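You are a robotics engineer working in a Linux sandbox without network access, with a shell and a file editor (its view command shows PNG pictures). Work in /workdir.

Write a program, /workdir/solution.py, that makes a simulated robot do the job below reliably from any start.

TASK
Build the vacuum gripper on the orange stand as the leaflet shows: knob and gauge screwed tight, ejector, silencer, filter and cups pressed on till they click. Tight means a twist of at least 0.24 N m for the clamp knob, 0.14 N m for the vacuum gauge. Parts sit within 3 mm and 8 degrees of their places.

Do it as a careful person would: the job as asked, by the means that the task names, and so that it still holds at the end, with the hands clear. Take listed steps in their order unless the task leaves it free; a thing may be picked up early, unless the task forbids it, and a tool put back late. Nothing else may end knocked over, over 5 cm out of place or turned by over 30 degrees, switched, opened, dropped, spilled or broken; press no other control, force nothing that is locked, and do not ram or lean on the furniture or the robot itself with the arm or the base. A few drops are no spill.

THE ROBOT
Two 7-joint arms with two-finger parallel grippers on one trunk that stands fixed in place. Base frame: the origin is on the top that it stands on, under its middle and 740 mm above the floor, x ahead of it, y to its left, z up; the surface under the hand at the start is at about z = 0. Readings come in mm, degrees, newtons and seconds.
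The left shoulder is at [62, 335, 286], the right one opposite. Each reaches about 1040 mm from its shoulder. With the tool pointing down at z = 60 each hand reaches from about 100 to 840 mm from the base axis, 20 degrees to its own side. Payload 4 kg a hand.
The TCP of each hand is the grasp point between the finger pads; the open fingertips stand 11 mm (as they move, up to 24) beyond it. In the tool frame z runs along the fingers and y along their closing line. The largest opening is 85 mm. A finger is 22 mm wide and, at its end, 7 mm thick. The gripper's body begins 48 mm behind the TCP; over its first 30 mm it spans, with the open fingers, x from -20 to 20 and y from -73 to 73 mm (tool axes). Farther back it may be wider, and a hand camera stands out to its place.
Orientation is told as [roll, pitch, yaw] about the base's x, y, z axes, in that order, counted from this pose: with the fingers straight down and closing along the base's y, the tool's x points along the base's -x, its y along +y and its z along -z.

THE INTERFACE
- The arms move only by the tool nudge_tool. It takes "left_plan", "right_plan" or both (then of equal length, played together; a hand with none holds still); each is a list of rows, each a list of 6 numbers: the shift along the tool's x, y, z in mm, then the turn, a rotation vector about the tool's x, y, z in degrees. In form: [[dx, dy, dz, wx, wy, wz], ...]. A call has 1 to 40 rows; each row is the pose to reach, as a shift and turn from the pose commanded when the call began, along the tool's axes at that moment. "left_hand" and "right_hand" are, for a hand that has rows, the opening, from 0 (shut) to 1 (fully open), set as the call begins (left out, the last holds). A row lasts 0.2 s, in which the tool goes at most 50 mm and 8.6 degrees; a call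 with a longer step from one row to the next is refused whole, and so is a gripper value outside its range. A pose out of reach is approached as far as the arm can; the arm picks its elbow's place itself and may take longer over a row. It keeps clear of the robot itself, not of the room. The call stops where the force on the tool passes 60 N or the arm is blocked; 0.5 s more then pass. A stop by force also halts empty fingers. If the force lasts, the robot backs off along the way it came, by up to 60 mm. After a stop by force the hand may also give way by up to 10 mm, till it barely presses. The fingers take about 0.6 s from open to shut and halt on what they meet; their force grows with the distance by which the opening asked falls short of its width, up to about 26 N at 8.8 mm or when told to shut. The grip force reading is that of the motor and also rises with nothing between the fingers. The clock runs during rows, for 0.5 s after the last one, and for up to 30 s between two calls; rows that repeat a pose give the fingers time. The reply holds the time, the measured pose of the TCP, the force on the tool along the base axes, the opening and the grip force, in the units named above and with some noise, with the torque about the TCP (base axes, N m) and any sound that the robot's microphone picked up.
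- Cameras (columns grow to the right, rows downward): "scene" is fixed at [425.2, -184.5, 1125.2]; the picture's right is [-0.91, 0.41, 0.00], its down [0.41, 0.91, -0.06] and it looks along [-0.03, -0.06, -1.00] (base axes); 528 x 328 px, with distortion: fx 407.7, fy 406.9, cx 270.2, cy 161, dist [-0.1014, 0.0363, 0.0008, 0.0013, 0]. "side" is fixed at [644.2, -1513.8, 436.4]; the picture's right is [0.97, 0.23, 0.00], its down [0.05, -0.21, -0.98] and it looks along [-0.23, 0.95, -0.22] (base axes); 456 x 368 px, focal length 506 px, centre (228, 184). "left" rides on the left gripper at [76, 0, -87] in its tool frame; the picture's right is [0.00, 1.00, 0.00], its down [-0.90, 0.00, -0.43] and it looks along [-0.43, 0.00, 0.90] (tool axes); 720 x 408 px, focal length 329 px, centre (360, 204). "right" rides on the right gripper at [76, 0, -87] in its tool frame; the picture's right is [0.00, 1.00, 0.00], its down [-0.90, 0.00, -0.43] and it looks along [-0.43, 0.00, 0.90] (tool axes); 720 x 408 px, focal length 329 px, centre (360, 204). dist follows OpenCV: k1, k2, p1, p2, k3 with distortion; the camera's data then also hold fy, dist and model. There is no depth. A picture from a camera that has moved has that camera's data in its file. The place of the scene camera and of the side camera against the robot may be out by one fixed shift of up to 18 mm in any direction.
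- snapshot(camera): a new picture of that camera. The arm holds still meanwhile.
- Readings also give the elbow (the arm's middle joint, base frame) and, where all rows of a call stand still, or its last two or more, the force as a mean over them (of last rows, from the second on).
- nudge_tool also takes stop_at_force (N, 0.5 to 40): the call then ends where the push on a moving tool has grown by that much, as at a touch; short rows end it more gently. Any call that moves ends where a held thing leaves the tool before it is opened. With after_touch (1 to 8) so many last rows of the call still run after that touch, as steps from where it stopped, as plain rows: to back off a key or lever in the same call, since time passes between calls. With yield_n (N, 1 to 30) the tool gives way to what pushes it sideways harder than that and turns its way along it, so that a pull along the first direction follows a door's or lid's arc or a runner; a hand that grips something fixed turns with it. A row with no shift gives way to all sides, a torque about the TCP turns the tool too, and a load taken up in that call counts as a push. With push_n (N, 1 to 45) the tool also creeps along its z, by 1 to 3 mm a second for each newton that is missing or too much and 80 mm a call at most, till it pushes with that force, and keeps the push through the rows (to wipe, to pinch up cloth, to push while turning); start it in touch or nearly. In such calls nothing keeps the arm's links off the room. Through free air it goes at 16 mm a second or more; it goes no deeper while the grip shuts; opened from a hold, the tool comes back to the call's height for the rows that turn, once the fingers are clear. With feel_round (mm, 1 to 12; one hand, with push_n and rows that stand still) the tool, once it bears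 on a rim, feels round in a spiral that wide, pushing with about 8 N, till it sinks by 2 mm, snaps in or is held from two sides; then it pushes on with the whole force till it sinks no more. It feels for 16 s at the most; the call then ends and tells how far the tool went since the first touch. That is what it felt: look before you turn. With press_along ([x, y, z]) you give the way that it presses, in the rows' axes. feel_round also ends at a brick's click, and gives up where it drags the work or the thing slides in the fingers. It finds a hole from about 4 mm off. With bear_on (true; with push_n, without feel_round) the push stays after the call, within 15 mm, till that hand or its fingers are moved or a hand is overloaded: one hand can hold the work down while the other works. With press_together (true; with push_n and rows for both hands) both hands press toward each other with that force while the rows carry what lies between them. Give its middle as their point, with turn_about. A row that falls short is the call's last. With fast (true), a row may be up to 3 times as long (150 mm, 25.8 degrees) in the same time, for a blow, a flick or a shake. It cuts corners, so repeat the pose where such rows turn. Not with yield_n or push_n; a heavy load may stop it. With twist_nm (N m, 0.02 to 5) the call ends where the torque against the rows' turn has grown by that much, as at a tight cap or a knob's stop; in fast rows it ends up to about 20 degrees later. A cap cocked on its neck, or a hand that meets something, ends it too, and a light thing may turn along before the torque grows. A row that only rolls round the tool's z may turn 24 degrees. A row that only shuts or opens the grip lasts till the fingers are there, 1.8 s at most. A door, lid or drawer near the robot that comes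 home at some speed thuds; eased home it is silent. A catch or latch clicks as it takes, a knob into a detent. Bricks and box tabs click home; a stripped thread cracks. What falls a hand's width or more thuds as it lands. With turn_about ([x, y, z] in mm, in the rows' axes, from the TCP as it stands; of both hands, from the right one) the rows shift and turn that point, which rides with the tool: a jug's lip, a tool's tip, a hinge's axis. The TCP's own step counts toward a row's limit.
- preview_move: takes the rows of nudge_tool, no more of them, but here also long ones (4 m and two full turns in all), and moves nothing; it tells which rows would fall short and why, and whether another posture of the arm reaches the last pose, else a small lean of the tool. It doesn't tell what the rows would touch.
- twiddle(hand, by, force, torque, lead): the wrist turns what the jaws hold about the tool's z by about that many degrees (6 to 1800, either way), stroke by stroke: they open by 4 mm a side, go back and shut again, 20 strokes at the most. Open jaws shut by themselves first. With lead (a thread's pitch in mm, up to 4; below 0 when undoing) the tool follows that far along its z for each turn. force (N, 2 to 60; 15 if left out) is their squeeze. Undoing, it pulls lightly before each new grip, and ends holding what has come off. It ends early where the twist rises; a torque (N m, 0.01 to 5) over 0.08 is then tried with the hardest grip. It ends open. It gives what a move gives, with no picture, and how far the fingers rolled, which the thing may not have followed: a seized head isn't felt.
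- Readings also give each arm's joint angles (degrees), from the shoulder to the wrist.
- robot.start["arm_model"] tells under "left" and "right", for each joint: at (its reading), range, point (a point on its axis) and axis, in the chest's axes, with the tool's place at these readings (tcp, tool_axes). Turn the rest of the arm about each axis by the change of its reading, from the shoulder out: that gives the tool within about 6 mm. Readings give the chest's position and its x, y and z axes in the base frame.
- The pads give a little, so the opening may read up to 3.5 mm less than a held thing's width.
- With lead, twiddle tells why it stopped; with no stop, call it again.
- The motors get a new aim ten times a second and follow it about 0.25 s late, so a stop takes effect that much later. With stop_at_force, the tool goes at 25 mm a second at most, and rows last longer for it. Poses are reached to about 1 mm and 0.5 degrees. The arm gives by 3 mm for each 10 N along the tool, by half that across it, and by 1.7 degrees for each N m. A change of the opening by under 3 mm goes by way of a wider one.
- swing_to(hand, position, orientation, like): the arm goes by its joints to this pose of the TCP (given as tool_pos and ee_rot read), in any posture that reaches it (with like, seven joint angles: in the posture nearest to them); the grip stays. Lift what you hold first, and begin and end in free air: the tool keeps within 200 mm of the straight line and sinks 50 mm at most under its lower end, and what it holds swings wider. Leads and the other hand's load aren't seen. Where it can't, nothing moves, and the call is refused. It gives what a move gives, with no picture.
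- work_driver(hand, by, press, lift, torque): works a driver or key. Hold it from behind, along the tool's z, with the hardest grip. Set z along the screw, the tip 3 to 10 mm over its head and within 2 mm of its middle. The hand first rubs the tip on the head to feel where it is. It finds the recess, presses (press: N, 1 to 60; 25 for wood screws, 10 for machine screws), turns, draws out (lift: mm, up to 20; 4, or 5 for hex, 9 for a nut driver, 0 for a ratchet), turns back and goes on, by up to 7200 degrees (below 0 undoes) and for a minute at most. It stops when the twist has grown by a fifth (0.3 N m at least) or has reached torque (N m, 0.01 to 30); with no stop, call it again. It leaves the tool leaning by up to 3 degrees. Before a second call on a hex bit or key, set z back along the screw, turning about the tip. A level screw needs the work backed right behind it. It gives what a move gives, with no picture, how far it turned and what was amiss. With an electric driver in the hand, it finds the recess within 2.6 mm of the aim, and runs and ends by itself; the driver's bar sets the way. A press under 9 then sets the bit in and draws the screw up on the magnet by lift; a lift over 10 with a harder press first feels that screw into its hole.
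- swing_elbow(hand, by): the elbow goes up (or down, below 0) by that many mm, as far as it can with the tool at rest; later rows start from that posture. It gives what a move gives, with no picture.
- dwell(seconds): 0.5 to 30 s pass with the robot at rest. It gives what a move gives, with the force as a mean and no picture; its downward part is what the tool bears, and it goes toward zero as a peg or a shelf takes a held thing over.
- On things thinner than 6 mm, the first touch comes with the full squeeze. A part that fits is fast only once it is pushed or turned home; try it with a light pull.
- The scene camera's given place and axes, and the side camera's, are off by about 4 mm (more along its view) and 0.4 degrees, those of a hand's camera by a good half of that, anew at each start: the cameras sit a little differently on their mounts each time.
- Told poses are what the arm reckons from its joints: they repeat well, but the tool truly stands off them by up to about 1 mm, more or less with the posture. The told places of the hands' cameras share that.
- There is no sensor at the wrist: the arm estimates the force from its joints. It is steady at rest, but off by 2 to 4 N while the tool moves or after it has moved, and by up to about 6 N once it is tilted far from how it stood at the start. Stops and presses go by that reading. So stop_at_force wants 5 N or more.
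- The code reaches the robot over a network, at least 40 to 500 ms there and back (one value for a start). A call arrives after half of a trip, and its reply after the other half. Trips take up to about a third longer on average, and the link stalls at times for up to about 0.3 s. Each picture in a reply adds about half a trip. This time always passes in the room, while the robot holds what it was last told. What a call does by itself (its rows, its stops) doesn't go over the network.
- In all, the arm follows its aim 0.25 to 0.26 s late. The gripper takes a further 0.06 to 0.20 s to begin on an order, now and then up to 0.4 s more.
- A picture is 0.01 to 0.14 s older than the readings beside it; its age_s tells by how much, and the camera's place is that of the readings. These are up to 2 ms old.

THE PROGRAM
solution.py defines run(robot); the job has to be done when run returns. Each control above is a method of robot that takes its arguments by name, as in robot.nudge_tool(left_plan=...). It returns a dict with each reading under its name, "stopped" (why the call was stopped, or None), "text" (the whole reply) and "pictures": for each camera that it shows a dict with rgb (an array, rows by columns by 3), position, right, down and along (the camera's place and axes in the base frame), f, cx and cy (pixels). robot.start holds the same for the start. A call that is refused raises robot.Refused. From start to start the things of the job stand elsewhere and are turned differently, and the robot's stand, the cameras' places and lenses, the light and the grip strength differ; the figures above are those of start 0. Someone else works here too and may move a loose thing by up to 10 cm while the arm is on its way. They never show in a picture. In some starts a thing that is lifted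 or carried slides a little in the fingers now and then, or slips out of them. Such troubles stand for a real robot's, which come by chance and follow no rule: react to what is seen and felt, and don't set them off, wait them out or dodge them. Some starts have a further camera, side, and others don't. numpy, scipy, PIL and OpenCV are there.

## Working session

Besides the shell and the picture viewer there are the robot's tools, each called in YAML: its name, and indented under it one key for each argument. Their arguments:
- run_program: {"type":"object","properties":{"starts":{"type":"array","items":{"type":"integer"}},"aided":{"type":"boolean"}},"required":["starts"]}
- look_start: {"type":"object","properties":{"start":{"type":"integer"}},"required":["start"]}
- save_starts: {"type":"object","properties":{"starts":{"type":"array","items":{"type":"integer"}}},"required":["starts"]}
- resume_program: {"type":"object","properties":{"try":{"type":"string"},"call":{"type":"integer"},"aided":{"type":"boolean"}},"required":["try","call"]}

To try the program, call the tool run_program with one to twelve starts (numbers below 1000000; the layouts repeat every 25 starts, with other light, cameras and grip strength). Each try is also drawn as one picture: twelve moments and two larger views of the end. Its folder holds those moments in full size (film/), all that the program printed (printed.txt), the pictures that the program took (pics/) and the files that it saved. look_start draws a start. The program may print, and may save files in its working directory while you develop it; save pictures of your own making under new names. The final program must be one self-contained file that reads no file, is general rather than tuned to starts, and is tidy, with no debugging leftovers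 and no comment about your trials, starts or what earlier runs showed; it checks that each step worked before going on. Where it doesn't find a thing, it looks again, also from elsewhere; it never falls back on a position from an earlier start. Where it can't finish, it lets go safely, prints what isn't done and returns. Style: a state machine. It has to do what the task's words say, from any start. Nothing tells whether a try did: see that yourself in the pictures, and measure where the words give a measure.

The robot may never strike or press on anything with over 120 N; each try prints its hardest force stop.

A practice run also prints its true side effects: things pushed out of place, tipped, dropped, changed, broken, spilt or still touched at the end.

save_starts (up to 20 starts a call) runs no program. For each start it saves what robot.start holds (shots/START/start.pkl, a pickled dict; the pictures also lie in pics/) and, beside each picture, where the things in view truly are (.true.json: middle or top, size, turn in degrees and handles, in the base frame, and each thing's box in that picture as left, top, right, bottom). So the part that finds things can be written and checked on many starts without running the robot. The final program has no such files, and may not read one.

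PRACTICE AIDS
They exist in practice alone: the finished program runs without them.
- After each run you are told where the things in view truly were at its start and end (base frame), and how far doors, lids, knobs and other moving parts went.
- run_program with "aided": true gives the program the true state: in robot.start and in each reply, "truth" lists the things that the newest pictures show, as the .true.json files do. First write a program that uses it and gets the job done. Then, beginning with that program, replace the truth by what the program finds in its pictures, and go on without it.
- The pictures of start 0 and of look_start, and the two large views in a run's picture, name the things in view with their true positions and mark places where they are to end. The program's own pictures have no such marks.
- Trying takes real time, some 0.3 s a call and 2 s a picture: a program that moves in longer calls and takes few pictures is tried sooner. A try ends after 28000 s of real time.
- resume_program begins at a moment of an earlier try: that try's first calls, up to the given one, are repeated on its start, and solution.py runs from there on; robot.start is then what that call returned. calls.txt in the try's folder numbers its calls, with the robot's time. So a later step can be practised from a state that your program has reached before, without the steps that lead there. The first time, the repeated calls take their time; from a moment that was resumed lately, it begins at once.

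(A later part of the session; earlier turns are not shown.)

run_program:
  starts: [441,469,500,501,502,503,504,505,506,513,516,524]

```text
start 441: the program ran to its end; ended at 1222 s after 480 calls; force stops 0; side effects: none; picture: runs/027_start441/film.png
truly, at the start (base frame, mm): adapter plate middle [258.0, 225.0, 6.0], turned -107.0 degrees; gripper frame middle [364.0, 330.0, 29.0], turned 158.0 degrees; washer middle [203.0, 82.0, 15.0], turned -124.0 degrees; stem sleeve middle [502.0, 443.0, 18.0], turned -146.0 degrees; stem sleeve middle [413.0, 171.0, 18.0], turned -94.0 degrees; stem sleeve middle [342.0, 173.0, 18.0], turned 25.0 degrees; stem sleeve middle [660.0, 216.0, 18.0], turned -60.0 degrees; clamp knob middle [255.0, -148.0, 8.0], turned -18.0 degrees; vacuum gauge middle [111.0, 57.0, 14.0], turned 170.0 degrees; ejector middle [378.0, 60.0, 17.0], turned 148.0 degrees; silencer middle [71.0, -68.0, 12.0], turned 103.0 degrees; air filter middle [91.0, -110.0, 25.0], turned 106.0 degrees; suction cup middle [242.0, 139.0, 14.0], turned -156.0 degrees; suction cup middle [144.0, -18.0, 14.0], turned -9.0 degrees; suction cup middle [87.0, 124.0, 14.0], turned -166.0 degrees; suction cup middle [227.0, -302.0, 14.0], turned -61.0 degrees
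truly, at the end (base frame, mm): adapter plate middle [320.0, 105.0, 46.0], turned -135.0 degrees; gripper frame middle [320.0, 105.0, 81.0], turned -135.0 degrees; washer middle [320.0, 105.0, 66.0], turned -93.0 degrees; stem sleeve middle [224.0, 77.0, 82.0], turned 154.0 degrees; stem sleeve middle [291.0, 9.0, 82.0], turned 11.0 degrees; stem sleeve middle [349.0, 200.0, 82.0], turned -110.0 degrees; stem sleeve middle [417.0, 133.0, 82.0], turned 89.0 degrees; clamp knob middle [320.0, 105.0, 76.0], turned -35.0 degrees; vacuum gauge middle [279.0, 64.0, 78.0], turned -166.0 degrees; ejector middle [352.0, 137.0, 81.0], turned 118.0 degrees; silencer middle [352.0, 137.0, 102.0], turned 104.0 degrees; air filter middle [382.0, 167.0, 80.0], turned -14.0 degrees; suction cup middle [292.0, 9.0, 114.0], turned 9.0 degrees; suction cup middle [416.0, 133.0, 114.0], turned -68.0 degrees; suction cup middle [224.0, 76.0, 114.0], turned 89.0 degrees; suction cup middle [348.0, 201.0, 114.0], turned 104.0 degrees
The adapter plate is on.
The gripper frame is on.
The washer is on.
The clamp knob is on.
The vacuum gauge is on.
The ejector is on.
The silencer is on.
The air filter is on.
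The stem sleeve is on.
The stem sleeve is on.
The stem sleeve is on.
The stem sleeve is on.
The suction cup is on.
The suction cup is on.
The suction cup is on.
The suction cup is on.
The vacuum gripper is built.

start 469: the program ran to its end; ended at 1156 s after 434 calls; force stops 0; side effects: none; picture: runs/027_start469/film.png
truly, at the start (base frame, mm): adapter plate middle [441.0, -267.0, 6.0], turned -131.0 degrees; gripper frame middle [195.0, 125.0, 29.0], turned 60.0 degrees; washer middle [235.0, -266.0, 15.0], turned -127.0 degrees; stem sleeve middle [371.0, -41.0, 18.0], turned 19.0 degrees; stem sleeve middle [294.0, -39.0, 18.0], turned -76.0 degrees; stem sleeve middle [326.0, 193.0, 18.0], turned -54.0 degrees; stem sleeve middle [182.0, -173.0, 18.0], turned -147.0 degrees; clamp knob middle [247.0, -510.0, 8.0], turned 124.0 degrees; vacuum gauge middle [139.0, -376.0, 14.0], turned 123.0 degrees; ejector middle [359.0, -251.0, 26.0], turned -146.0 degrees; silencer middle [247.0, -348.0, 12.0], turned -122.0 degrees; air filter middle [466.0, -339.0, 16.0], turned -34.0 degrees; suction cup middle [588.0, -464.0, 14.0], turned 91.0 degrees; suction cup middle [360.0, -523.0, 23.0], turned -122.0 degrees; suction cup middle [500.0, -584.0, 14.0], turned 41.0 degrees; suction cup middle [346.0, -418.0, 23.0], turned -146.0 degrees
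truly, at the end (base frame, mm): adapter plate middle [352.0, -200.0, 46.0], turned -90.0 degrees; gripper frame middle [353.0, -200.0, 81.0], turned -90.0 degrees; washer middle [352.0, -201.0, 66.0], turned -127.0 degrees; stem sleeve middle [401.0, -287.0, 82.0], turned -174.0 degrees; stem sleeve middle [305.0, -288.0, 82.0], turned -140.0 degrees; stem sleeve middle [304.0, -112.0, 82.0], turned -92.0 degrees; stem sleeve middle [400.0, -112.0, 82.0], turned 37.0 degrees; clamp knob middle [352.0, -200.0, 76.0], turned 103.0 degrees; vacuum gauge middle [353.0, -258.0, 78.0], turned -81.0 degrees; ejector middle [352.0, -154.0, 81.0], turned -128.0 degrees; silencer middle [352.0, -154.0, 102.0], turned -122.0 degrees; air filter middle [352.0, -112.0, 80.0], turned -18.0 degrees; suction cup middle [401.0, -288.0, 114.0], turned -74.0 degrees; suction cup middle [305.0, -288.0, 114.0], turned -122.0 degrees; suction cup middle [400.0, -112.0, 114.0], turned 102.0 degrees; suction cup middle [304.0, -112.0, 114.0], turned 65.0 degrees
The adapter plate is on.
The gripper frame is on.
The washer is on.
The clamp knob is on.
The vacuum gauge is on.
The ejector is on.
The silencer is on.
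The air filter is on.
The stem sleeve is on.
The stem sleeve is on.
carry: the stem sleeve has slipped out of the fingers
The stem sleeve is on.
The stem sleeve is on.
The suction cup is on.
The suction cup is on.
The suction cup is on.
The suction cup is on.
The vacuum gripper is built.

start 500: the program ran to its end; ended at 1087 s after 440 calls; force stops 0; side effects: none; picture: runs/027_start500/film.png
truly, at the start (base frame, mm): adapter plate middle [319.0, -409.0, 6.0], turned 28.0 degrees; gripper frame middle [155.0, -92.0, 29.0], turned 5.0 degrees; washer middle [353.0, -322.0, 15.0], turned -41.0 degrees; stem sleeve middle [365.0, -139.0, 26.0], turned 89.0 degrees; stem sleeve middle [343.0, -17.0, 18.0], turned 80.0 degrees; stem sleeve middle [351.0, -195.0, 26.0], turned 156.0 degrees; stem sleeve middle [226.0, 166.0, 18.0], turned -135.0 degrees; clamp knob middle [549.0, -441.0, 8.0], turned 160.0 degrees; vacuum gauge middle [427.0, -374.0, 14.0], turned 57.0 degrees; ejector middle [388.0, -441.0, 17.0], turned 42.0 degrees; silencer middle [223.0, -225.0, 12.0], turned -78.0 degrees; air filter middle [460.0, -239.0, 16.0], turned -180.0 degrees; suction cup middle [566.0, -309.0, 23.0], turned -153.0 degrees; suction cup middle [685.0, -485.0, 14.0], turned 78.0 degrees; suction cup middle [518.0, -161.0, 14.0], turned -29.0 degrees; suction cup middle [608.0, -264.0, 23.0], turned 57.0 degrees
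truly, at the end (base frame, mm): adapter plate middle [391.0, -175.0, 46.0], turned -45.0 degrees; gripper frame middle [391.0, -175.0, 81.0], turned -45.0 degrees; washer middle [391.0, -175.0, 66.0], turned -40.0 degrees; stem sleeve middle [363.0, -79.0, 82.0], turned 121.0 degrees; stem sleeve middle [419.0, -271.0, 82.0], turned 80.0 degrees; stem sleeve middle [487.0, -204.0, 82.0], turned 36.0 degrees; stem sleeve middle [295.0, -146.0, 82.0], turned -105.0 degrees; clamp knob middle [390.0, -175.0, 76.0], turned 136.0 degrees; vacuum gauge middle [432.0, -216.0, 78.0], turned -133.0 degrees; ejector middle [358.0, -143.0, 81.0], turned 42.0 degrees; silencer middle [358.0, -143.0, 102.0], turned -79.0 degrees; air filter middle [329.0, -113.0, 80.0], turned 135.0 degrees; suction cup middle [363.0, -79.0, 114.0], turned 27.0 degrees; suction cup middle [419.0, -271.0, 114.0], turned -102.0 degrees; suction cup middle [487.0, -204.0, 114.0], turned 151.0 degrees; suction cup middle [295.0, -147.0, 114.0], turned 177.0 degrees
The adapter plate is on.
The gripper frame is on.
The washer is on.
The clamp knob is on.
The vacuum gauge is on.
The ejector is on.
The silencer is on.
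The air filter is on.
The stem sleeve is on.
The stem sleeve is on.
The stem sleeve is on.
The stem sleeve is on.
The suction cup is on.
The suction cup is on.
The suction cup is on.
The suction cup is on.
The vacuum gripper is built.

start 501: the program ran to its end; ended at 1845 s after 677 calls; force stops 0; side effects: none; picture: runs/027_start501/film.png
truly, at the start (base frame, mm): adapter plate middle [379.0, -348.0, 6.0], turned -4.0 degrees; gripper frame middle [254.0, 47.0, 29.0], turned -90.0 degrees; washer middle [158.0, -302.0, 15.0], turned -57.0 degrees; stem sleeve middle [144.0, -156.0, 18.0], turned -152.0 degrees; stem sleeve middle [461.0, 94.0, 18.0], turned 106.0 degrees; stem sleeve middle [228.0, -237.0, 18.0], turned 113.0 degrees; stem sleeve middle [290.0, -160.0, 18.0], turned 149.0 degrees; clamp knob middle [209.0, -391.0, 8.0], turned 79.0 degrees; vacuum gauge middle [292.0, -516.0, 23.0], turned 36.0 degrees; ejector middle [389.0, -235.0, 17.0], turned 22.0 degrees; silencer middle [422.0, -526.0, 12.0], turned 93.0 degrees; air filter middle [512.0, -451.0, 16.0], turned 11.0 degrees; suction cup middle [340.0, -150.0, 14.0], turned 128.0 degrees; suction cup middle [231.0, -623.0, 14.0], turned -58.0 degrees; suction cup middle [339.0, -672.0, 14.0], turned 17.0 degrees; suction cup middle [278.0, -319.0, 14.0], turned 31.0 degrees
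truly, at the end (base frame, mm): adapter plate middle [302.0, -250.0, 46.0], turned -90.0 degrees; gripper frame middle [302.0, -250.0, 81.0], turned -90.0 degrees; washer middle [302.0, -249.0, 66.0], turned -60.0 degrees; stem sleeve middle [255.0, -337.0, 82.0], turned -152.0 degrees; stem sleeve middle [349.0, -162.0, 82.0], turned -89.0 degrees; stem sleeve middle [254.0, -162.0, 82.0], turned -124.0 degrees; stem sleeve middle [350.0, -337.0, 82.0], turned -46.0 degrees; clamp knob middle [302.0, -250.0, 76.0], turned 148.0 degrees; vacuum gauge middle [302.0, -308.0, 78.0], turned 98.0 degrees; ejector middle [302.0, -204.0, 81.0], turned -117.0 degrees; silencer middle [302.0, -204.0, 102.0], turned 93.0 degrees; air filter middle [301.0, -162.0, 80.0], turned 13.0 degrees; suction cup middle [349.0, -161.0, 114.0], turned -119.0 degrees; suction cup middle [253.0, -162.0, 114.0], turned -106.0 degrees; suction cup middle [350.0, -337.0, 114.0], turned -134.0 degrees; suction cup middle [254.0, -338.0, 114.0], turned 31.0 degrees
grasp: the fingers shut to 0 mm, which is not the suction cup
The adapter plate is on.
The gripper frame is on.
approach: the washer isn't as it was
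The washer is on.
The clamp knob is on.
carry: the vacuum gauge has slipped out of the fingers
The vacuum gauge is on.
The ejector is on.
The silencer is on.
The air filter is on.
The stem sleeve is on.
The stem sleeve is on.
The stem sleeve is on.
The stem sleeve is on.
The suction cup is on.
The suction cup is on.
align: the suction cup has turned in the fingers
set_down: the suction cup isn't as it was
The suction cup is on.
The suction cup isn't home yet.
The suction cup is on.
The vacuum gripper is built.

start 502: the program ran to its end; ended at 1378 s after 500 calls; force stops 0; side effects: none; picture: runs/027_start502/film.png
truly, at the start (base frame, mm): adapter plate middle [204.0, -265.0, 6.0], turned 87.0 degrees; gripper frame middle [166.0, -2.0, 29.0], turned -174.0 degrees; washer middle [237.0, -378.0, 15.0], turned -91.0 degrees; stem sleeve middle [270.0, -109.0, 18.0], turned 163.0 degrees; stem sleeve middle [135.0, -142.0, 18.0], turned 27.0 degrees; stem sleeve middle [396.0, -137.0, 18.0], turned -48.0 degrees; stem sleeve middle [431.0, 163.0, 18.0], turned 177.0 degrees; clamp knob middle [249.0, -548.0, 8.0], turned 95.0 degrees; vacuum gauge middle [330.0, -327.0, 14.0], turned -72.0 degrees; ejector middle [333.0, -697.0, 17.0], turned -28.0 degrees; silencer middle [351.0, -592.0, 21.0], turned 162.0 degrees; air filter middle [519.0, -497.0, 16.0], turned -121.0 degrees; suction cup middle [398.0, -306.0, 14.0], turned -145.0 degrees; suction cup middle [330.0, -142.0, 14.0], turned 10.0 degrees; suction cup middle [133.0, -427.0, 14.0], turned 45.0 degrees; suction cup middle [405.0, -491.0, 14.0], turned 49.0 degrees
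truly, at the end (base frame, mm): adapter plate middle [302.0, -251.0, 46.0], turned -90.0 degrees; gripper frame middle [302.0, -250.0, 81.0], turned -90.0 degrees; washer middle [302.0, -249.0, 66.0], turned -90.0 degrees; stem sleeve middle [254.0, -337.0, 82.0], turned 163.0 degrees; stem sleeve middle [350.0, -163.0, 82.0], turned 165.0 degrees; stem sleeve middle [255.0, -161.0, 82.0], turned 27.0 degrees; stem sleeve middle [349.0, -337.0, 82.0], turned -3.0 degrees; clamp knob middle [302.0, -250.0, 76.0], turned 74.0 degrees; vacuum gauge middle [302.0, -308.0, 78.0], turned 70.0 degrees; ejector middle [302.0, -204.0, 81.0], turned -29.0 degrees; silencer middle [302.0, -204.0, 102.0], turned 163.0 degrees; air filter middle [302.0, -162.0, 80.0], turned -49.0 degrees; suction cup middle [254.0, -338.0, 114.0], turned -146.0 degrees; suction cup middle [350.0, -338.0, 114.0], turned -155.0 degrees; suction cup middle [254.0, -162.0, 114.0], turned 90.0 degrees; suction cup middle [350.0, -162.0, 114.0], turned -55.0 degrees
The adapter plate is on.
The gripper frame is on.
The washer is on.
The clamp knob is on.
carry: the vacuum gauge has slipped out of the fingers
The vacuum gauge is on.
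The ejector is on.
The silencer is on.
The air filter is on.
The stem sleeve is on.
The stem sleeve is on.
The stem sleeve is on.
The stem sleeve is on.
The suction cup is on.
The suction cup is on.
The suction cup is on.
The suction cup is on.
The vacuum gripper is built.

start 503: the program ran to its end; ended at 1341 s after 532 calls; force stops 0; side effects: none; picture: runs/027_start503/film.png
truly, at the start (base frame, mm): adapter plate middle [190.0, -49.0, 6.0], turned -36.0 degrees; gripper frame middle [185.0, 159.0, 29.0], turned 82.0 degrees; washer middle [158.0, -128.0, 15.0], turned -92.0 degrees; stem sleeve middle [275.0, 375.0, 18.0], turned 161.0 degrees; stem sleeve middle [265.0, -25.0, 26.0], turned -80.0 degrees; stem sleeve middle [175.0, 321.0, 18.0], turned -63.0 degrees; stem sleeve middle [286.0, 124.0, 18.0], turned -80.0 degrees; clamp knob middle [234.0, -226.0, 8.0], turned -105.0 degrees; vacuum gauge middle [160.0, -245.0, 14.0], turned -48.0 degrees; ejector middle [366.0, -154.0, 17.0], turned 6.0 degrees; silencer middle [368.0, -242.0, 21.0], turned 35.0 degrees; air filter middle [252.0, -458.0, 16.0], turned 110.0 degrees; suction cup middle [182.0, -334.0, 14.0], turned 93.0 degrees; suction cup middle [455.0, -372.0, 14.0], turned 106.0 degrees; suction cup middle [332.0, -297.0, 23.0], turned -48.0 degrees; suction cup middle [389.0, -65.0, 14.0], turned 72.0 degrees
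truly, at the end (base frame, mm): adapter plate middle [302.0, -50.0, 46.0], turned -90.0 degrees; gripper frame middle [302.0, -50.0, 81.0], turned -90.0 degrees; washer middle [302.0, -50.0, 66.0], turned -90.0 degrees; stem sleeve middle [255.0, 38.0, 82.0], turned 159.0 degrees; stem sleeve middle [349.0, -138.0, 82.0], turned 83.0 degrees; stem sleeve middle [351.0, 38.0, 82.0], turned -170.0 degrees; stem sleeve middle [254.0, -137.0, 82.0], turned 55.0 degrees; clamp knob middle [302.0, -50.0, 76.0], turned -125.0 degrees; vacuum gauge middle [302.0, -108.0, 78.0], turned 62.0 degrees; ejector middle [303.0, -4.0, 81.0], turned 5.0 degrees; silencer middle [303.0, -4.0, 102.0], turned 35.0 degrees; air filter middle [303.0, 38.0, 80.0], turned 48.0 degrees; suction cup middle [255.0, 38.0, 114.0], turned 33.0 degrees; suction cup middle [350.0, -138.0, 114.0], turned -59.0 degrees; suction cup middle [351.0, 38.0, 114.0], turned 116.0 degrees; suction cup middle [254.0, -138.0, 114.0], turned -48.0 degrees
The adapter plate is on.
The gripper frame is on.
grasp: the fingers shut to 12 mm, which is not the washer
The washer is on.
The clamp knob is on.
The vacuum gauge is on.
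The ejector is on.
The silencer is on.
The air filter is on.
The stem sleeve is on.
The stem sleeve is on.
The stem sleeve is on.
The stem sleeve is on.
The suction cup is on.
The suction cup is on.
The suction cup is on.
The suction cup is on.
The vacuum gripper is built.

start 504: the program ran to its end; ended at 1307 s after 526 calls; force stops 0; side effects: none; picture: runs/027_start504/film.png
truly, at the start (base frame, mm): adapter plate middle [136.0, -196.0, 6.0], turned -82.0 degrees; gripper frame middle [156.0, 61.0, 29.0], turned -69.0 degrees; washer middle [252.0, -187.0, 15.0], turned -96.0 degrees; stem sleeve middle [482.0, 182.0, 18.0], turned 105.0 degrees; stem sleeve middle [355.0, 241.0, 27.0], turned -112.0 degrees; stem sleeve middle [265.0, 293.0, 18.0], turned 163.0 degrees; stem sleeve middle [448.0, -59.0, 18.0], turned 60.0 degrees; clamp knob middle [524.0, -446.0, 8.0], turned -157.0 degrees; vacuum gauge middle [179.0, -490.0, 14.0], turned 5.0 degrees; ejector middle [219.0, -94.0, 17.0], turned -138.0 degrees; silencer middle [416.0, -212.0, 12.0], turned 85.0 degrees; air filter middle [296.0, -272.0, 16.0], turned 8.0 degrees; suction cup middle [405.0, 16.0, 14.0], turned 45.0 degrees; suction cup middle [284.0, -456.0, 14.0], turned -140.0 degrees; suction cup middle [342.0, -194.0, 14.0], turned 122.0 degrees; suction cup middle [172.0, -318.0, 14.0], turned -140.0 degrees
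truly, at the end (base frame, mm): adapter plate middle [351.0, -100.0, 46.0], turned -90.0 degrees; gripper frame middle [352.0, -99.0, 81.0], turned -90.0 degrees; washer middle [352.0, -100.0, 66.0], turned -96.0 degrees; stem sleeve middle [304.0, -187.0, 82.0], turned -120.0 degrees; stem sleeve middle [305.0, -12.0, 82.0], turned -96.0 degrees; stem sleeve middle [400.0, -11.0, 82.0], turned -1.0 degrees; stem sleeve middle [400.0, -188.0, 82.0], turned -92.0 degrees; clamp knob middle [352.0, -100.0, 76.0], turned -176.0 degrees; vacuum gauge middle [352.0, -157.0, 78.0], turned 8.0 degrees; ejector middle [352.0, -53.0, 81.0], turned -152.0 degrees; silencer middle [352.0, -53.0, 102.0], turned 84.0 degrees; air filter middle [352.0, -11.0, 80.0], turned -112.0 degrees; suction cup middle [304.0, -188.0, 114.0], turned 48.0 degrees; suction cup middle [400.0, -11.0, 114.0], turned 25.0 degrees; suction cup middle [400.0, -187.0, 114.0], turned 2.0 degrees; suction cup middle [304.0, -12.0, 114.0], turned 145.0 degrees
grasp: the fingers shut to 0 mm, which is not the suction cup
The adapter plate is on.
The gripper frame is on.
The washer is on.
The clamp knob is on.
The vacuum gauge is on.
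The ejector is on.
The silencer is on.
The air filter is on.
The stem sleeve is on.
The stem sleeve is on.
The stem sleeve is on.
carry: the stem sleeve has slipped out of the fingers
The stem sleeve is on.
The suction cup is on.
The suction cup is on.
The suction cup is on.
The suction cup is on.
The vacuum gripper is built.

start 505: the program ran to its end; ended at 1205 s after 453 calls; force stops 0; side effects: none; picture: runs/027_start505/film.png
truly, at the start (base frame, mm): adapter plate middle [180.0, -146.0, 6.0], turned -16.0 degrees; gripper frame middle [225.0, 239.0, 29.0], turned -88.0 degrees; washer middle [256.0, -185.0, 15.0], turned -80.0 degrees; stem sleeve middle [195.0, -55.0, 18.0], turned -62.0 degrees; stem sleeve middle [434.0, 2.0, 18.0], turned -159.0 degrees; stem sleeve middle [251.0, -78.0, 18.0], turned 19.0 degrees; stem sleeve middle [313.0, -120.0, 26.0], turned -130.0 degrees; clamp knob middle [129.0, -47.0, 8.0], turned -119.0 degrees; vacuum gauge middle [414.0, -443.0, 23.0], turned -23.0 degrees; ejector middle [470.0, -512.0, 17.0], turned -34.0 degrees; silencer middle [371.0, -213.0, 12.0], turned -50.0 degrees; air filter middle [95.0, -215.0, 16.0], turned -2.0 degrees; suction cup middle [234.0, -274.0, 14.0], turned 126.0 degrees; suction cup middle [322.0, -35.0, 12.0], turned -109.0 degrees; suction cup middle [487.0, -224.0, 14.0], turned 105.0 degrees; suction cup middle [242.0, -469.0, 14.0], turned -163.0 degrees
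truly, at the end (base frame, mm): adapter plate middle [352.0, -100.0, 46.0], turned -90.0 degrees; gripper frame middle [352.0, -100.0, 81.0], turned -90.0 degrees; washer middle [352.0, -100.0, 66.0], turned -80.0 degrees; stem sleeve middle [401.0, -12.0, 82.0], turned 87.0 degrees; stem sleeve middle [305.0, -13.0, 82.0], turned 110.0 degrees; stem sleeve middle [400.0, -189.0, 82.0], turned 169.0 degrees; stem sleeve middle [304.0, -188.0, 82.0], turned -130.0 degrees; clamp knob middle [352.0, -100.0, 76.0], turned -137.0 degrees; vacuum gauge middle [352.0, -158.0, 78.0], turned 145.0 degrees; ejector middle [353.0, -54.0, 81.0], turned -93.0 degrees; silencer middle [353.0, -54.0, 102.0], turned -50.0 degrees; air filter middle [353.0, -12.0, 80.0], turned -16.0 degrees; suction cup middle [304.0, -188.0, 114.0], turned 126.0 degrees; suction cup middle [400.0, -188.0, 114.0], turned -122.0 degrees; suction cup middle [401.0, -12.0, 114.0], turned 105.0 degrees; suction cup middle [305.0, -12.0, 114.0], turned 92.0 degrees
The adapter plate is on.
The gripper frame is on.
The washer is on.
The clamp knob is on.
The vacuum gauge is on.
The ejector is on.
The silencer is on.
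The air filter is on.
The stem sleeve is on.
The stem sleeve is on.
The stem sleeve is on.
The stem sleeve is on.
The suction cup is on.
The suction cup is on.
The suction cup is on.
The suction cup is on.
The vacuum gripper is built.

start 506: the program ran to its end; ended at 1163 s after 429 calls; force stops 0; side effects: none; picture: runs/027_start506/film.png
truly, at the start (base frame, mm): adapter plate middle [341.0, -51.0, 6.0], turned 108.0 degrees; gripper frame middle [197.0, 293.0, 29.0], turned -88.0 degrees; washer middle [109.0, -55.0, 15.0], turned -118.0 degrees; stem sleeve middle [18.0, 109.0, 18.0], turned -50.0 degrees; stem sleeve middle [299.0, 162.0, 18.0], turned -143.0 degrees; stem sleeve middle [223.0, 103.0, 18.0], turned 40.0 degrees; stem sleeve middle [135.0, 35.0, 18.0], turned -130.0 degrees; clamp knob middle [318.0, 92.0, 8.0], turned -93.0 degrees; vacuum gauge middle [277.0, -398.0, 14.0], turned 82.0 degrees; ejector middle [315.0, -257.0, 26.0], turned -172.0 degrees; silencer middle [172.0, -62.0, 12.0], turned -172.0 degrees; air filter middle [270.0, -327.0, 25.0], turned -153.0 degrees; suction cup middle [89.0, 117.0, 14.0], turned 132.0 degrees; suction cup middle [143.0, -170.0, 14.0], turned -173.0 degrees; suction cup middle [327.0, -103.0, 14.0], turned -60.0 degrees; suction cup middle [410.0, -267.0, 14.0], turned -54.0 degrees
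truly, at the end (base frame, mm): adapter plate middle [252.0, 1.0, 46.0], turned -90.0 degrees; gripper frame middle [253.0, 1.0, 81.0], turned -90.0 degrees; washer middle [252.0, -1.0, 66.0], turned -119.0 degrees; stem sleeve middle [300.0, 89.0, 82.0], turned 41.0 degrees; stem sleeve middle [301.0, -87.0, 82.0], turned 68.0 degrees; stem sleeve middle [205.0, -87.0, 82.0], turned -140.0 degrees; stem sleeve middle [205.0, 88.0, 82.0], turned 20.0 degrees; clamp knob middle [252.0, 0.0, 76.0], turned -113.0 degrees; vacuum gauge middle [253.0, -57.0, 78.0], turned -106.0 degrees; ejector middle [252.0, 47.0, 81.0], turned 38.0 degrees; silencer middle [252.0, 47.0, 102.0], turned -172.0 degrees; air filter middle [252.0, 89.0, 80.0], turned -167.0 degrees; suction cup middle [300.0, 89.0, 114.0], turned -138.0 degrees; suction cup middle [204.0, 88.0, 114.0], turned -53.0 degrees; suction cup middle [301.0, -87.0, 114.0], turned 135.0 degrees; suction cup middle [205.0, -88.0, 114.0], turned -54.0 degrees
The adapter plate is on.
The gripper frame is on.
The washer is on.
The clamp knob is on.
The vacuum gauge is on.
The ejector is on.
The silencer is on.
The air filter is on.
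The stem sleeve is on.
The stem sleeve is on.
The stem sleeve is on.
The stem sleeve is on.
The suction cup is on.
The suction cup is on.
The suction cup is on.
The suction cup is on.
The vacuum gripper is built.

start 513: the program ran to its end; ended at 1230 s after 484 calls; force stops 0; side effects: none; picture: runs/027_start513/film.png
truly, at the start (base frame, mm): adapter plate middle [233.0, 237.0, 6.0], turned -23.0 degrees; gripper frame middle [494.0, 387.0, 29.0], turned -118.0 degrees; washer middle [196.0, 118.0, 15.0], turned -123.0 degrees; stem sleeve middle [635.0, 215.0, 18.0], turned -87.0 degrees; stem sleeve middle [443.0, 130.0, 18.0], turned -107.0 degrees; stem sleeve middle [675.0, 335.0, 18.0], turned -164.0 degrees; stem sleeve middle [433.0, 61.0, 18.0], turned -124.0 degrees; clamp knob middle [229.0, -177.0, 8.0], turned -108.0 degrees; vacuum gauge middle [350.0, -10.0, 14.0], turned 125.0 degrees; ejector middle [97.0, -241.0, 17.0], turned -158.0 degrees; silencer middle [375.0, 166.0, 12.0], turned -44.0 degrees; air filter middle [32.0, -126.0, 10.0], turned 112.0 degrees; suction cup middle [198.0, -231.0, 14.0], turned -28.0 degrees; suction cup middle [108.0, 78.0, 14.0], turned -149.0 degrees; suction cup middle [392.0, 31.0, 14.0], turned 39.0 degrees; suction cup middle [167.0, -6.0, 23.0], turned 69.0 degrees
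truly, at the end (base frame, mm): adapter plate middle [319.0, 104.0, 46.0], turned -135.0 degrees; gripper frame middle [320.0, 105.0, 81.0], turned -135.0 degrees; washer middle [320.0, 105.0, 66.0], turned -123.0 degrees; stem sleeve middle [416.0, 133.0, 82.0], turned 93.0 degrees; stem sleeve middle [224.0, 76.0, 82.0], turned 163.0 degrees; stem sleeve middle [349.0, 200.0, 82.0], turned -119.0 degrees; stem sleeve middle [292.0, 9.0, 82.0], turned -125.0 degrees; clamp knob middle [320.0, 105.0, 76.0], turned -134.0 degrees; vacuum gauge middle [279.0, 64.0, 78.0], turned 144.0 degrees; ejector middle [353.0, 137.0, 81.0], turned -23.0 degrees; silencer middle [353.0, 137.0, 102.0], turned 45.0 degrees; air filter middle [382.0, 167.0, 80.0], turned -75.0 degrees; suction cup middle [348.0, 201.0, 114.0], turned 152.0 degrees; suction cup middle [416.0, 133.0, 114.0], turned -43.0 degrees; suction cup middle [292.0, 8.0, 114.0], turned -141.0 degrees; suction cup middle [224.0, 76.0, 114.0], turned 69.0 degrees
The adapter plate is on.
The gripper frame is on.
The washer is on.
grasp: the fingers shut to 0 mm, which is not the clamp knob
The clamp knob is on.
The vacuum gauge is on.
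The ejector is on.
The silencer is on.
The air filter is on.
The stem sleeve is on.
The stem sleeve is on.
The stem sleeve is on.
The stem sleeve is on.
The suction cup is on.
The suction cup is on.
The suction cup is on.
The suction cup is on.
The vacuum gripper is built.

start 516: the program ran to its end; ended at 1183 s after 488 calls; force stops 0; side effects: none; picture: runs/027_start516/film.png
truly, at the start (base frame, mm): adapter plate middle [258.0, 225.0, 6.0], turned -107.0 degrees; gripper frame middle [364.0, 330.0, 29.0], turned 158.0 degrees; washer middle [203.0, 82.0, 15.0], turned -124.0 degrees; stem sleeve middle [502.0, 443.0, 18.0], turned -147.0 degrees; stem sleeve middle [413.0, 171.0, 18.0], turned -94.0 degrees; stem sleeve middle [342.0, 173.0, 18.0], turned 25.0 degrees; stem sleeve middle [661.0, 216.0, 18.0], turned -60.0 degrees; clamp knob middle [255.0, -149.0, 8.0], turned -18.0 degrees; vacuum gauge middle [111.0, 57.0, 14.0], turned 170.0 degrees; ejector middle [378.0, 60.0, 17.0], turned 148.0 degrees; silencer middle [71.0, -68.0, 12.0], turned 103.0 degrees; air filter middle [91.0, -110.0, 25.0], turned 106.0 degrees; suction cup middle [243.0, 139.0, 14.0], turned -156.0 degrees; suction cup middle [144.0, -18.0, 14.0], turned -9.0 degrees; suction cup middle [87.0, 124.0, 14.0], turned -166.0 degrees; suction cup middle [227.0, -302.0, 14.0], turned -61.0 degrees
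truly, at the end (base frame, mm): adapter plate middle [320.0, 105.0, 46.0], turned -135.0 degrees; gripper frame middle [320.0, 105.0, 81.0], turned -135.0 degrees; washer middle [319.0, 105.0, 66.0], turned -123.0 degrees; stem sleeve middle [416.0, 132.0, 82.0], turned -11.0 degrees; stem sleeve middle [224.0, 77.0, 82.0], turned 175.0 degrees; stem sleeve middle [291.0, 9.0, 82.0], turned -126.0 degrees; stem sleeve middle [348.0, 200.0, 82.0], turned -62.0 degrees; clamp knob middle [320.0, 105.0, 76.0], turned -47.0 degrees; vacuum gauge middle [279.0, 64.0, 78.0], turned -171.0 degrees; ejector middle [353.0, 137.0, 81.0], turned 118.0 degrees; silencer middle [353.0, 137.0, 102.0], turned 104.0 degrees; air filter middle [382.0, 167.0, 80.0], turned -45.0 degrees; suction cup middle [291.0, 9.0, 114.0], turned -156.0 degrees; suction cup middle [416.0, 132.0, 114.0], turned -69.0 degrees; suction cup middle [224.0, 77.0, 114.0], turned -166.0 degrees; suction cup middle [349.0, 201.0, 114.0], turned -151.0 degrees
The adapter plate is on.
The gripper frame is on.
The washer is on.
The clamp knob is on.
The vacuum gauge is on.
The ejector is on.
The silencer is on.
The air filter is on.
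The stem sleeve is on.
The stem sleeve is on.
The stem sleeve is on.
The stem sleeve is on.
The suction cup is on.
The suction cup is on.
The suction cup is on.
The suction cup is on.
The vacuum gripper is built.

start 524: the program ran to its end; ended at 1844 s after 639 calls; force stops 0; side effects: none; picture: runs/027_start524/film.png
truly, at the start (base frame, mm): adapter plate middle [347.0, -155.0, 6.0], turned 118.0 degrees; gripper frame middle [109.0, 145.0, 29.0], turned -164.0 degrees; washer middle [156.0, -247.0, 15.0], turned -105.0 degrees; stem sleeve middle [196.0, 0.0, 18.0], turned -12.0 degrees; stem sleeve middle [153.0, 314.0, 18.0], turned 166.0 degrees; stem sleeve middle [267.0, 275.0, 8.0], turned -162.0 degrees; stem sleeve middle [84.0, -15.0, 18.0], turned -176.0 degrees; clamp knob middle [93.0, -410.0, 8.0], turned 59.0 degrees; vacuum gauge middle [218.0, -214.0, 14.0], turned -91.0 degrees; ejector middle [135.0, -123.0, 17.0], turned 13.0 degrees; silencer middle [345.0, -309.0, 8.0], turned -86.0 degrees; air filter middle [67.0, -128.0, 16.0], turned 147.0 degrees; suction cup middle [141.0, -71.0, 14.0], turned 70.0 degrees; suction cup middle [212.0, -149.0, 22.0], turned 161.0 degrees; suction cup middle [273.0, -535.0, 14.0], turned 126.0 degrees; suction cup middle [371.0, -358.0, 14.0], turned -97.0 degrees
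truly, at the end (base frame, mm): adapter plate middle [252.0, -100.0, 46.0], turned -90.0 degrees; gripper frame middle [252.0, -100.0, 81.0], turned -90.0 degrees; washer middle [252.0, -100.0, 66.0], turned 165.0 degrees; stem sleeve middle [300.0, -188.0, 82.0], turned -148.0 degrees; stem sleeve middle [300.0, -12.0, 82.0], turned 60.0 degrees; stem sleeve middle [205.0, -12.0, 82.0], turned 7.0 degrees; stem sleeve middle [203.0, -187.0, 82.0], turned -113.0 degrees; clamp knob middle [252.0, -100.0, 76.0], turned 41.0 degrees; vacuum gauge middle [252.0, -158.0, 78.0], turned -25.0 degrees; ejector middle [252.0, -54.0, 81.0], turned 14.0 degrees; silencer middle [252.0, -54.0, 102.0], turned 136.0 degrees; air filter middle [253.0, -12.0, 80.0], turned 147.0 degrees; suction cup middle [204.0, -188.0, 114.0], turned -156.0 degrees; suction cup middle [300.0, -188.0, 114.0], turned -64.0 degrees; suction cup middle [205.0, -12.0, 114.0], turned 126.0 degrees; suction cup middle [301.0, -12.0, 114.0], turned -97.0 degrees
grasp: the fingers met something on their way to the adapter plate
The adapter plate is on.
The gripper frame is on.
The washer is on.
The clamp knob is on.
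The vacuum gauge is on.
The ejector is on.
The silencer is on.
The air filter is on.
The stem sleeve is on.
The stem sleeve is on.
The stem sleeve is on.
approach: there is no clear way for the right arm
approach: there is no clear way for the right arm
The stem sleeve is on.
The suction cup is on.
The suction cup is on.
The suction cup is on.
The suction cup is on.
The vacuum gripper is built.
```

```bash
cd /workdir && ls src tmp && wc -l src/*.py && diff -r src tmp/src_027 && echo same; cat tmp/mk.sh; cat tmp/lg.sh; python3 tmp/rep.py 027 | head -120
```

```text
src:
a_head.py
b_shapes.py
c_kit.py
d_hand.py
e_chain.py
f_sight.py
g_arm.py
h_find.py
i_world.py
j_plan.py
k_job.py

tmp:
ba.py
collect1.py
conf.pkl
core0.py
debug.py
dev.py
e1.py
ed.py
ev_survey.py
exp1.py
exp2.py
exp3.py
exp_lib.py
l0.txt
l1.txt
leaf0.png
leaf1.png
leaf2.png
lg.sh
lib0.py
log.txt
m1.py
m2.py
m3.py
m4.py
m5.py
m6.py
m7.py
m8.py
m9.py
mk.sh
mont.py
mont2.py
ortho.py
pics.py
rep.py
scene_0.png
scene_12.png
scene_18.png
scene_24.png
scene_6.png
show.png
show.py
show1.png
sol_021.py
src_021
src_027
src_before_fix2
src_before_rewrite
t_cal.py
t_cal2.py
t_chain.py
t_close.py
t_conf.py
t_dbg.py
t_find.py
t_holds.py
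t_leaf.py
t_leaf2.py
t_meas.py
t_miss.py
t_next.py
t_paint.py
t_pl.py
t_pl2.py
t_plan.py
t_prof.py
t_ref.py
t_route.py
t_self.py
t_survey.py
t_swing.py
t_truth.py
t_why.py
truth.py
v1.py
v2.py
x_inv.py
x_torque.py
    93 src/a_head.py
   194 src/b_shapes.py
   124 src/c_kit.py
    57 src/d_hand.py
    51 src/e_chain.py
   209 src/f_sight.py
   197 src/g_arm.py
   220 src/h_find.py
   162 src/i_world.py
   302 src/j_plan.py
   486 src/k_job.py
  2095 total
same
#!/bin/bash
# mk.sh [extra python lines]
cd /workdir; cat src/*.py tmp/debug.py > solution.py; for l in "$@"; do echo "$l" >> solution.py; done
cd tmp && python3 -c "import sys; sys.path.insert(0,'..'); import solution" && echo built
#!/bin/bash
# lg.sh run from to [width]: the log between two call numbers
awk -v a=$2 -v b=$3 '{ if ($1 ~ /^[0-9]+$/) n=$1; if (n>=a && n<=b) print }' /workdir/runs/$1/log.txt | sed -e 's/the force on the tool changed by as much as was asked.*/FORCE/; s/  */ /g; s/\[ /[/g; s/ F=\[[^]]*\]//; s/ t=[0-9]*\/[0-9.]*//; s/, real [0-9]*//; s/\.0\b//g' | cut -c1-${4:-200}
027_start441 clicks 7 twiddle --T-T moves 7 shares .95/-0.3 .94/0.0 .87/-1.1 .83/-2.1 .75/-0.8 .85/-0.9 .76/0.6 .75/-0.6 .80/-2.0 .85/-0.0 .87/-0.0 .84/-1.9 .91/-0.2 .93/-1.2 .93/-1.2 .96/-0.9
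     201 SLID vacuum gauge [ 1. -0.4 -0.1 -0. -5. 0. ]
     309 feel  is now the measured one
027_start469 clicks 7 twiddle --T-T moves 3 shares .97/0.1 .94/0.1 .94/0.7 .76/-1.0 .74/-0.3 .89/-0.2 .79/0.2 .82/0.3 .80/-1.0 .83/-0.2 .86/-1.3 .74/-1.2 .93/0.3 .96/-0.4 .91/-0.2 .96/0.2
     58 SLID ejector [ 3.5 0. -3.7 -0. -4.4 -0. ]
     308 carry: the stem sleeve has slipped out of the fingers
027_start500 clicks 7 twiddle --T-T moves 5 shares .83/0.4 .91/0.0 .68/0.6 .78/-1.3 .76/0.3 .93/-0.2 .78/0.4 .75/0.1 .76/-1.3 .83/-1.0 .84/-2.5 .85/-0.9 .91/-0.3 .91/0.1 .84/-0.6 .95/-0.1
     434 feel  is now the measured one
027_start501 clicks 7 twiddle --T-T moves 10 shares .85/-0.4 .83/-0.1 .94/-0.6 .57/-1.5 .71/1.7 .77/-1.0 .76/0.1 .73/-0.6 .77/-1.2 .76/-2.1 .84/-2.3 .82/-1.3 .91/-0.5 .94/-1.4 .88/-1.3 .95/0.2 .94/0.7 .93/0.7 .93/-0.4
     72 grasp: the fingers shut to 0 mm, which is not the suction cup
     136 SLID clamp knob [-3.4 -0.2 -2.3 -0. 15.3 -0. ]
     215 approach: the washer isn't as it was
     323 carry: the vacuum gauge has slipped out of the fingers
     348 SLID vacuum gauge [-7.8 0. -8.5 -0. -0.6 0. ]
     367 SLID vacuum gauge [ 4.4 0.2 -4.6 0. -3.6 0. ]
     482 SLID stem sleeve [ 3.3 0. -2.9 -0. -1.2 -0. ]
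     576 SLID suction cup [-4.6 -0. 0.3 -0. 14.6 -0. ]
     576 align: the suction cup has turned in the fingers
     586 set_down: the suction cup isn't as it was
     651 SLID suction cup [ 2.2 -0.4 -1.1 -0. -6.2 0. ]
     654 SLID suction cup [ 2.2 -0.5 -1.1 -0. -6.2 0. ]
     655 feel  is now the measured one
     666 PRINT The suction cup isn't home yet.
027_start502 clicks 7 twiddle --T-T moves 6 shares .93/0.1 .95/0.0 .95/-2.1 .82/-0.9 .75/0.5 .94/0.5 .77/0.2 .80/0.3 .83/-1.4 .84/-1.1 .77/-1.3 .85/0.1 .95/0.1 .96/0.1 .89/-0.3 .97/0.2
     208 carry: the vacuum gauge has slipped out of the fingers
     231 carry: REFUSED
     237 SLID vacuum gauge [ 2.3 -0.1 -3. -0. 1.4 -0. ]
     395 feel  is now the measured one
     472 SLID suction cup [11.7 0. 1. -0. -6.8 0.1]
027_start503 clicks 7 twiddle --T-T moves 7 shares .85/-0.6 .93/0.0 .72/-0.1 .52/-1.7 .70/0.7 .92/-0.1 .77/-0.0 .66/-0.6 .82/-2.4 .82/-1.0 .82/-1.6 .82/-1.3 .94/0.1 .97/0.0 .93/-1.3 .88/-0.4
     86 SLID stem sleeve [ 2.6 0. -2.6 -0. -0.7 -0. ]
     163 grasp: the fingers shut to 12 mm, which is not the washer
     202 SLID clamp knob [ 2.9 0. -2.7 -0. -0.3 -0. ]
     324 feel  is now the measured one
     431 SLID stem sleeve [ 2.1 0. -2.2 0. -1.1 -0. ]
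027_start504 clicks 7 twiddle --T-T moves 6 shares .99/0.1 .93/0.0 .89/0.3 .77/-1.2 .65/-0.5 .83/-0.6 .84/0.0 .77/0.6 .88/-1.1 .78/-0.3 .82/-0.9 .83/-1.8 .96/-0.5 .93/0.3 .89/-0.2 .94/0.1
     53 grasp: the fingers shut to 0 mm, which is not the suction cup
     132 SLID gripper frame [ 0.1 0. -3.8 0. 0.2 -0.1]
     216 SLID vacuum gauge [ 2.7 0. -1.1 0. -5.8 0. ]
     349 carry: the stem sleeve has slipped out of the fingers
     381 carry: REFUSED
027_start505 clicks 7 twiddle --T-T moves 5 shares .98/-0.3 .94/0.1 .92/-0.1 .77/-1.6 .82/-0.7 .89/-0.1 .83/-0.3 .77/0.3 .74/-1.0 .82/-1.8 .73/-1.1 .79/-1.4 .93/-0.7 .93/-1.6 .92/-0.0 .94/-0.6
     262 SLID air filter [ 2.4 0.1 -2.2 0. -1.8 -0. ]
027_start506 clicks 7 twiddle --T-T moves 4 shares .94/0.3 .93/0.0 .90/-0.3 .61/-1.4 .70/-1.2 .94/-0.3 .77/0.1 .79/0.5 .89/-0.8 .77/-0.6 .89/-1.0 .85/-0.9 .94/0.3 .94/-0.6 .92/-0.3 .96/0.1
     422 feel  is now the measured one
027_start513 clicks 7 twiddle --T-T moves 6 shares .99/-0.2 .93/0.0 .80/-0.2 .73/-1.3 .78/-1.1 .89/-0.7 .74/0.0 .78/-0.2 .86/-0.7 .81/0.1 .79/-1.1 .84/-0.1 .91/0.7 .93/-0.4 .88/-0.4 .92/-0.6
     141 grasp: the fingers shut to 0 mm, which is not the clamp knob
     186 SLID vacuum gauge [ 0.9 -0.1 1.8 -0. -5. 0. ]
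     189 SLID vacuum gauge [ 0.9 -0.1 1.8 -0. -4.9 0. ]
     190 feel  is now the measured one
     212 SLID ejector [11. 0. 0.9 -0. -1.5 0. ]
     267 SLID air filter [ -0.4 0. 2.2 0. -12.5 0. ]
     285 carry: REFUSED
     313 feel  is now the measured one
027_start516 clicks 7 twiddle --T-T moves 7 shares .97/-0.1 .91/0.0 .95/-0.4 .82/-1.0 .71/-0.9 .86/-0.6 .85/0.6 .78/0.0 .83/-1.7 .81/-0.7 .85/-2.2 .78/-1.6 .98/0.4 .96/-0.4 .93/-0.3 .93/0.1
     409 feel  is now the measured one
027_start524 clicks 7 twiddle --T-T moves 11 shares .82/0.2 .88/0.1 .71/0.3 .74/-1.1 .66/-0.8 .83/-0.7 .68/0.1 .81/0.5 .83/-0.7 .83/-1.7 .75/-2.7 .79/-1.6 .83/-0.3 .92/0.2 .89/-0.7 .90/-1.1
     187 grasp: the fingers met something on their way to the adapter plat
     267 SLID clamp knob [ 2.1 0. -2. 0. 0.2 -0.1]
     351 carry: REFUSED
     506 approach: there is no clear way for the right arm
     506 approach: there is no clear way for the right arm
     595 feel  is now the measured one
```

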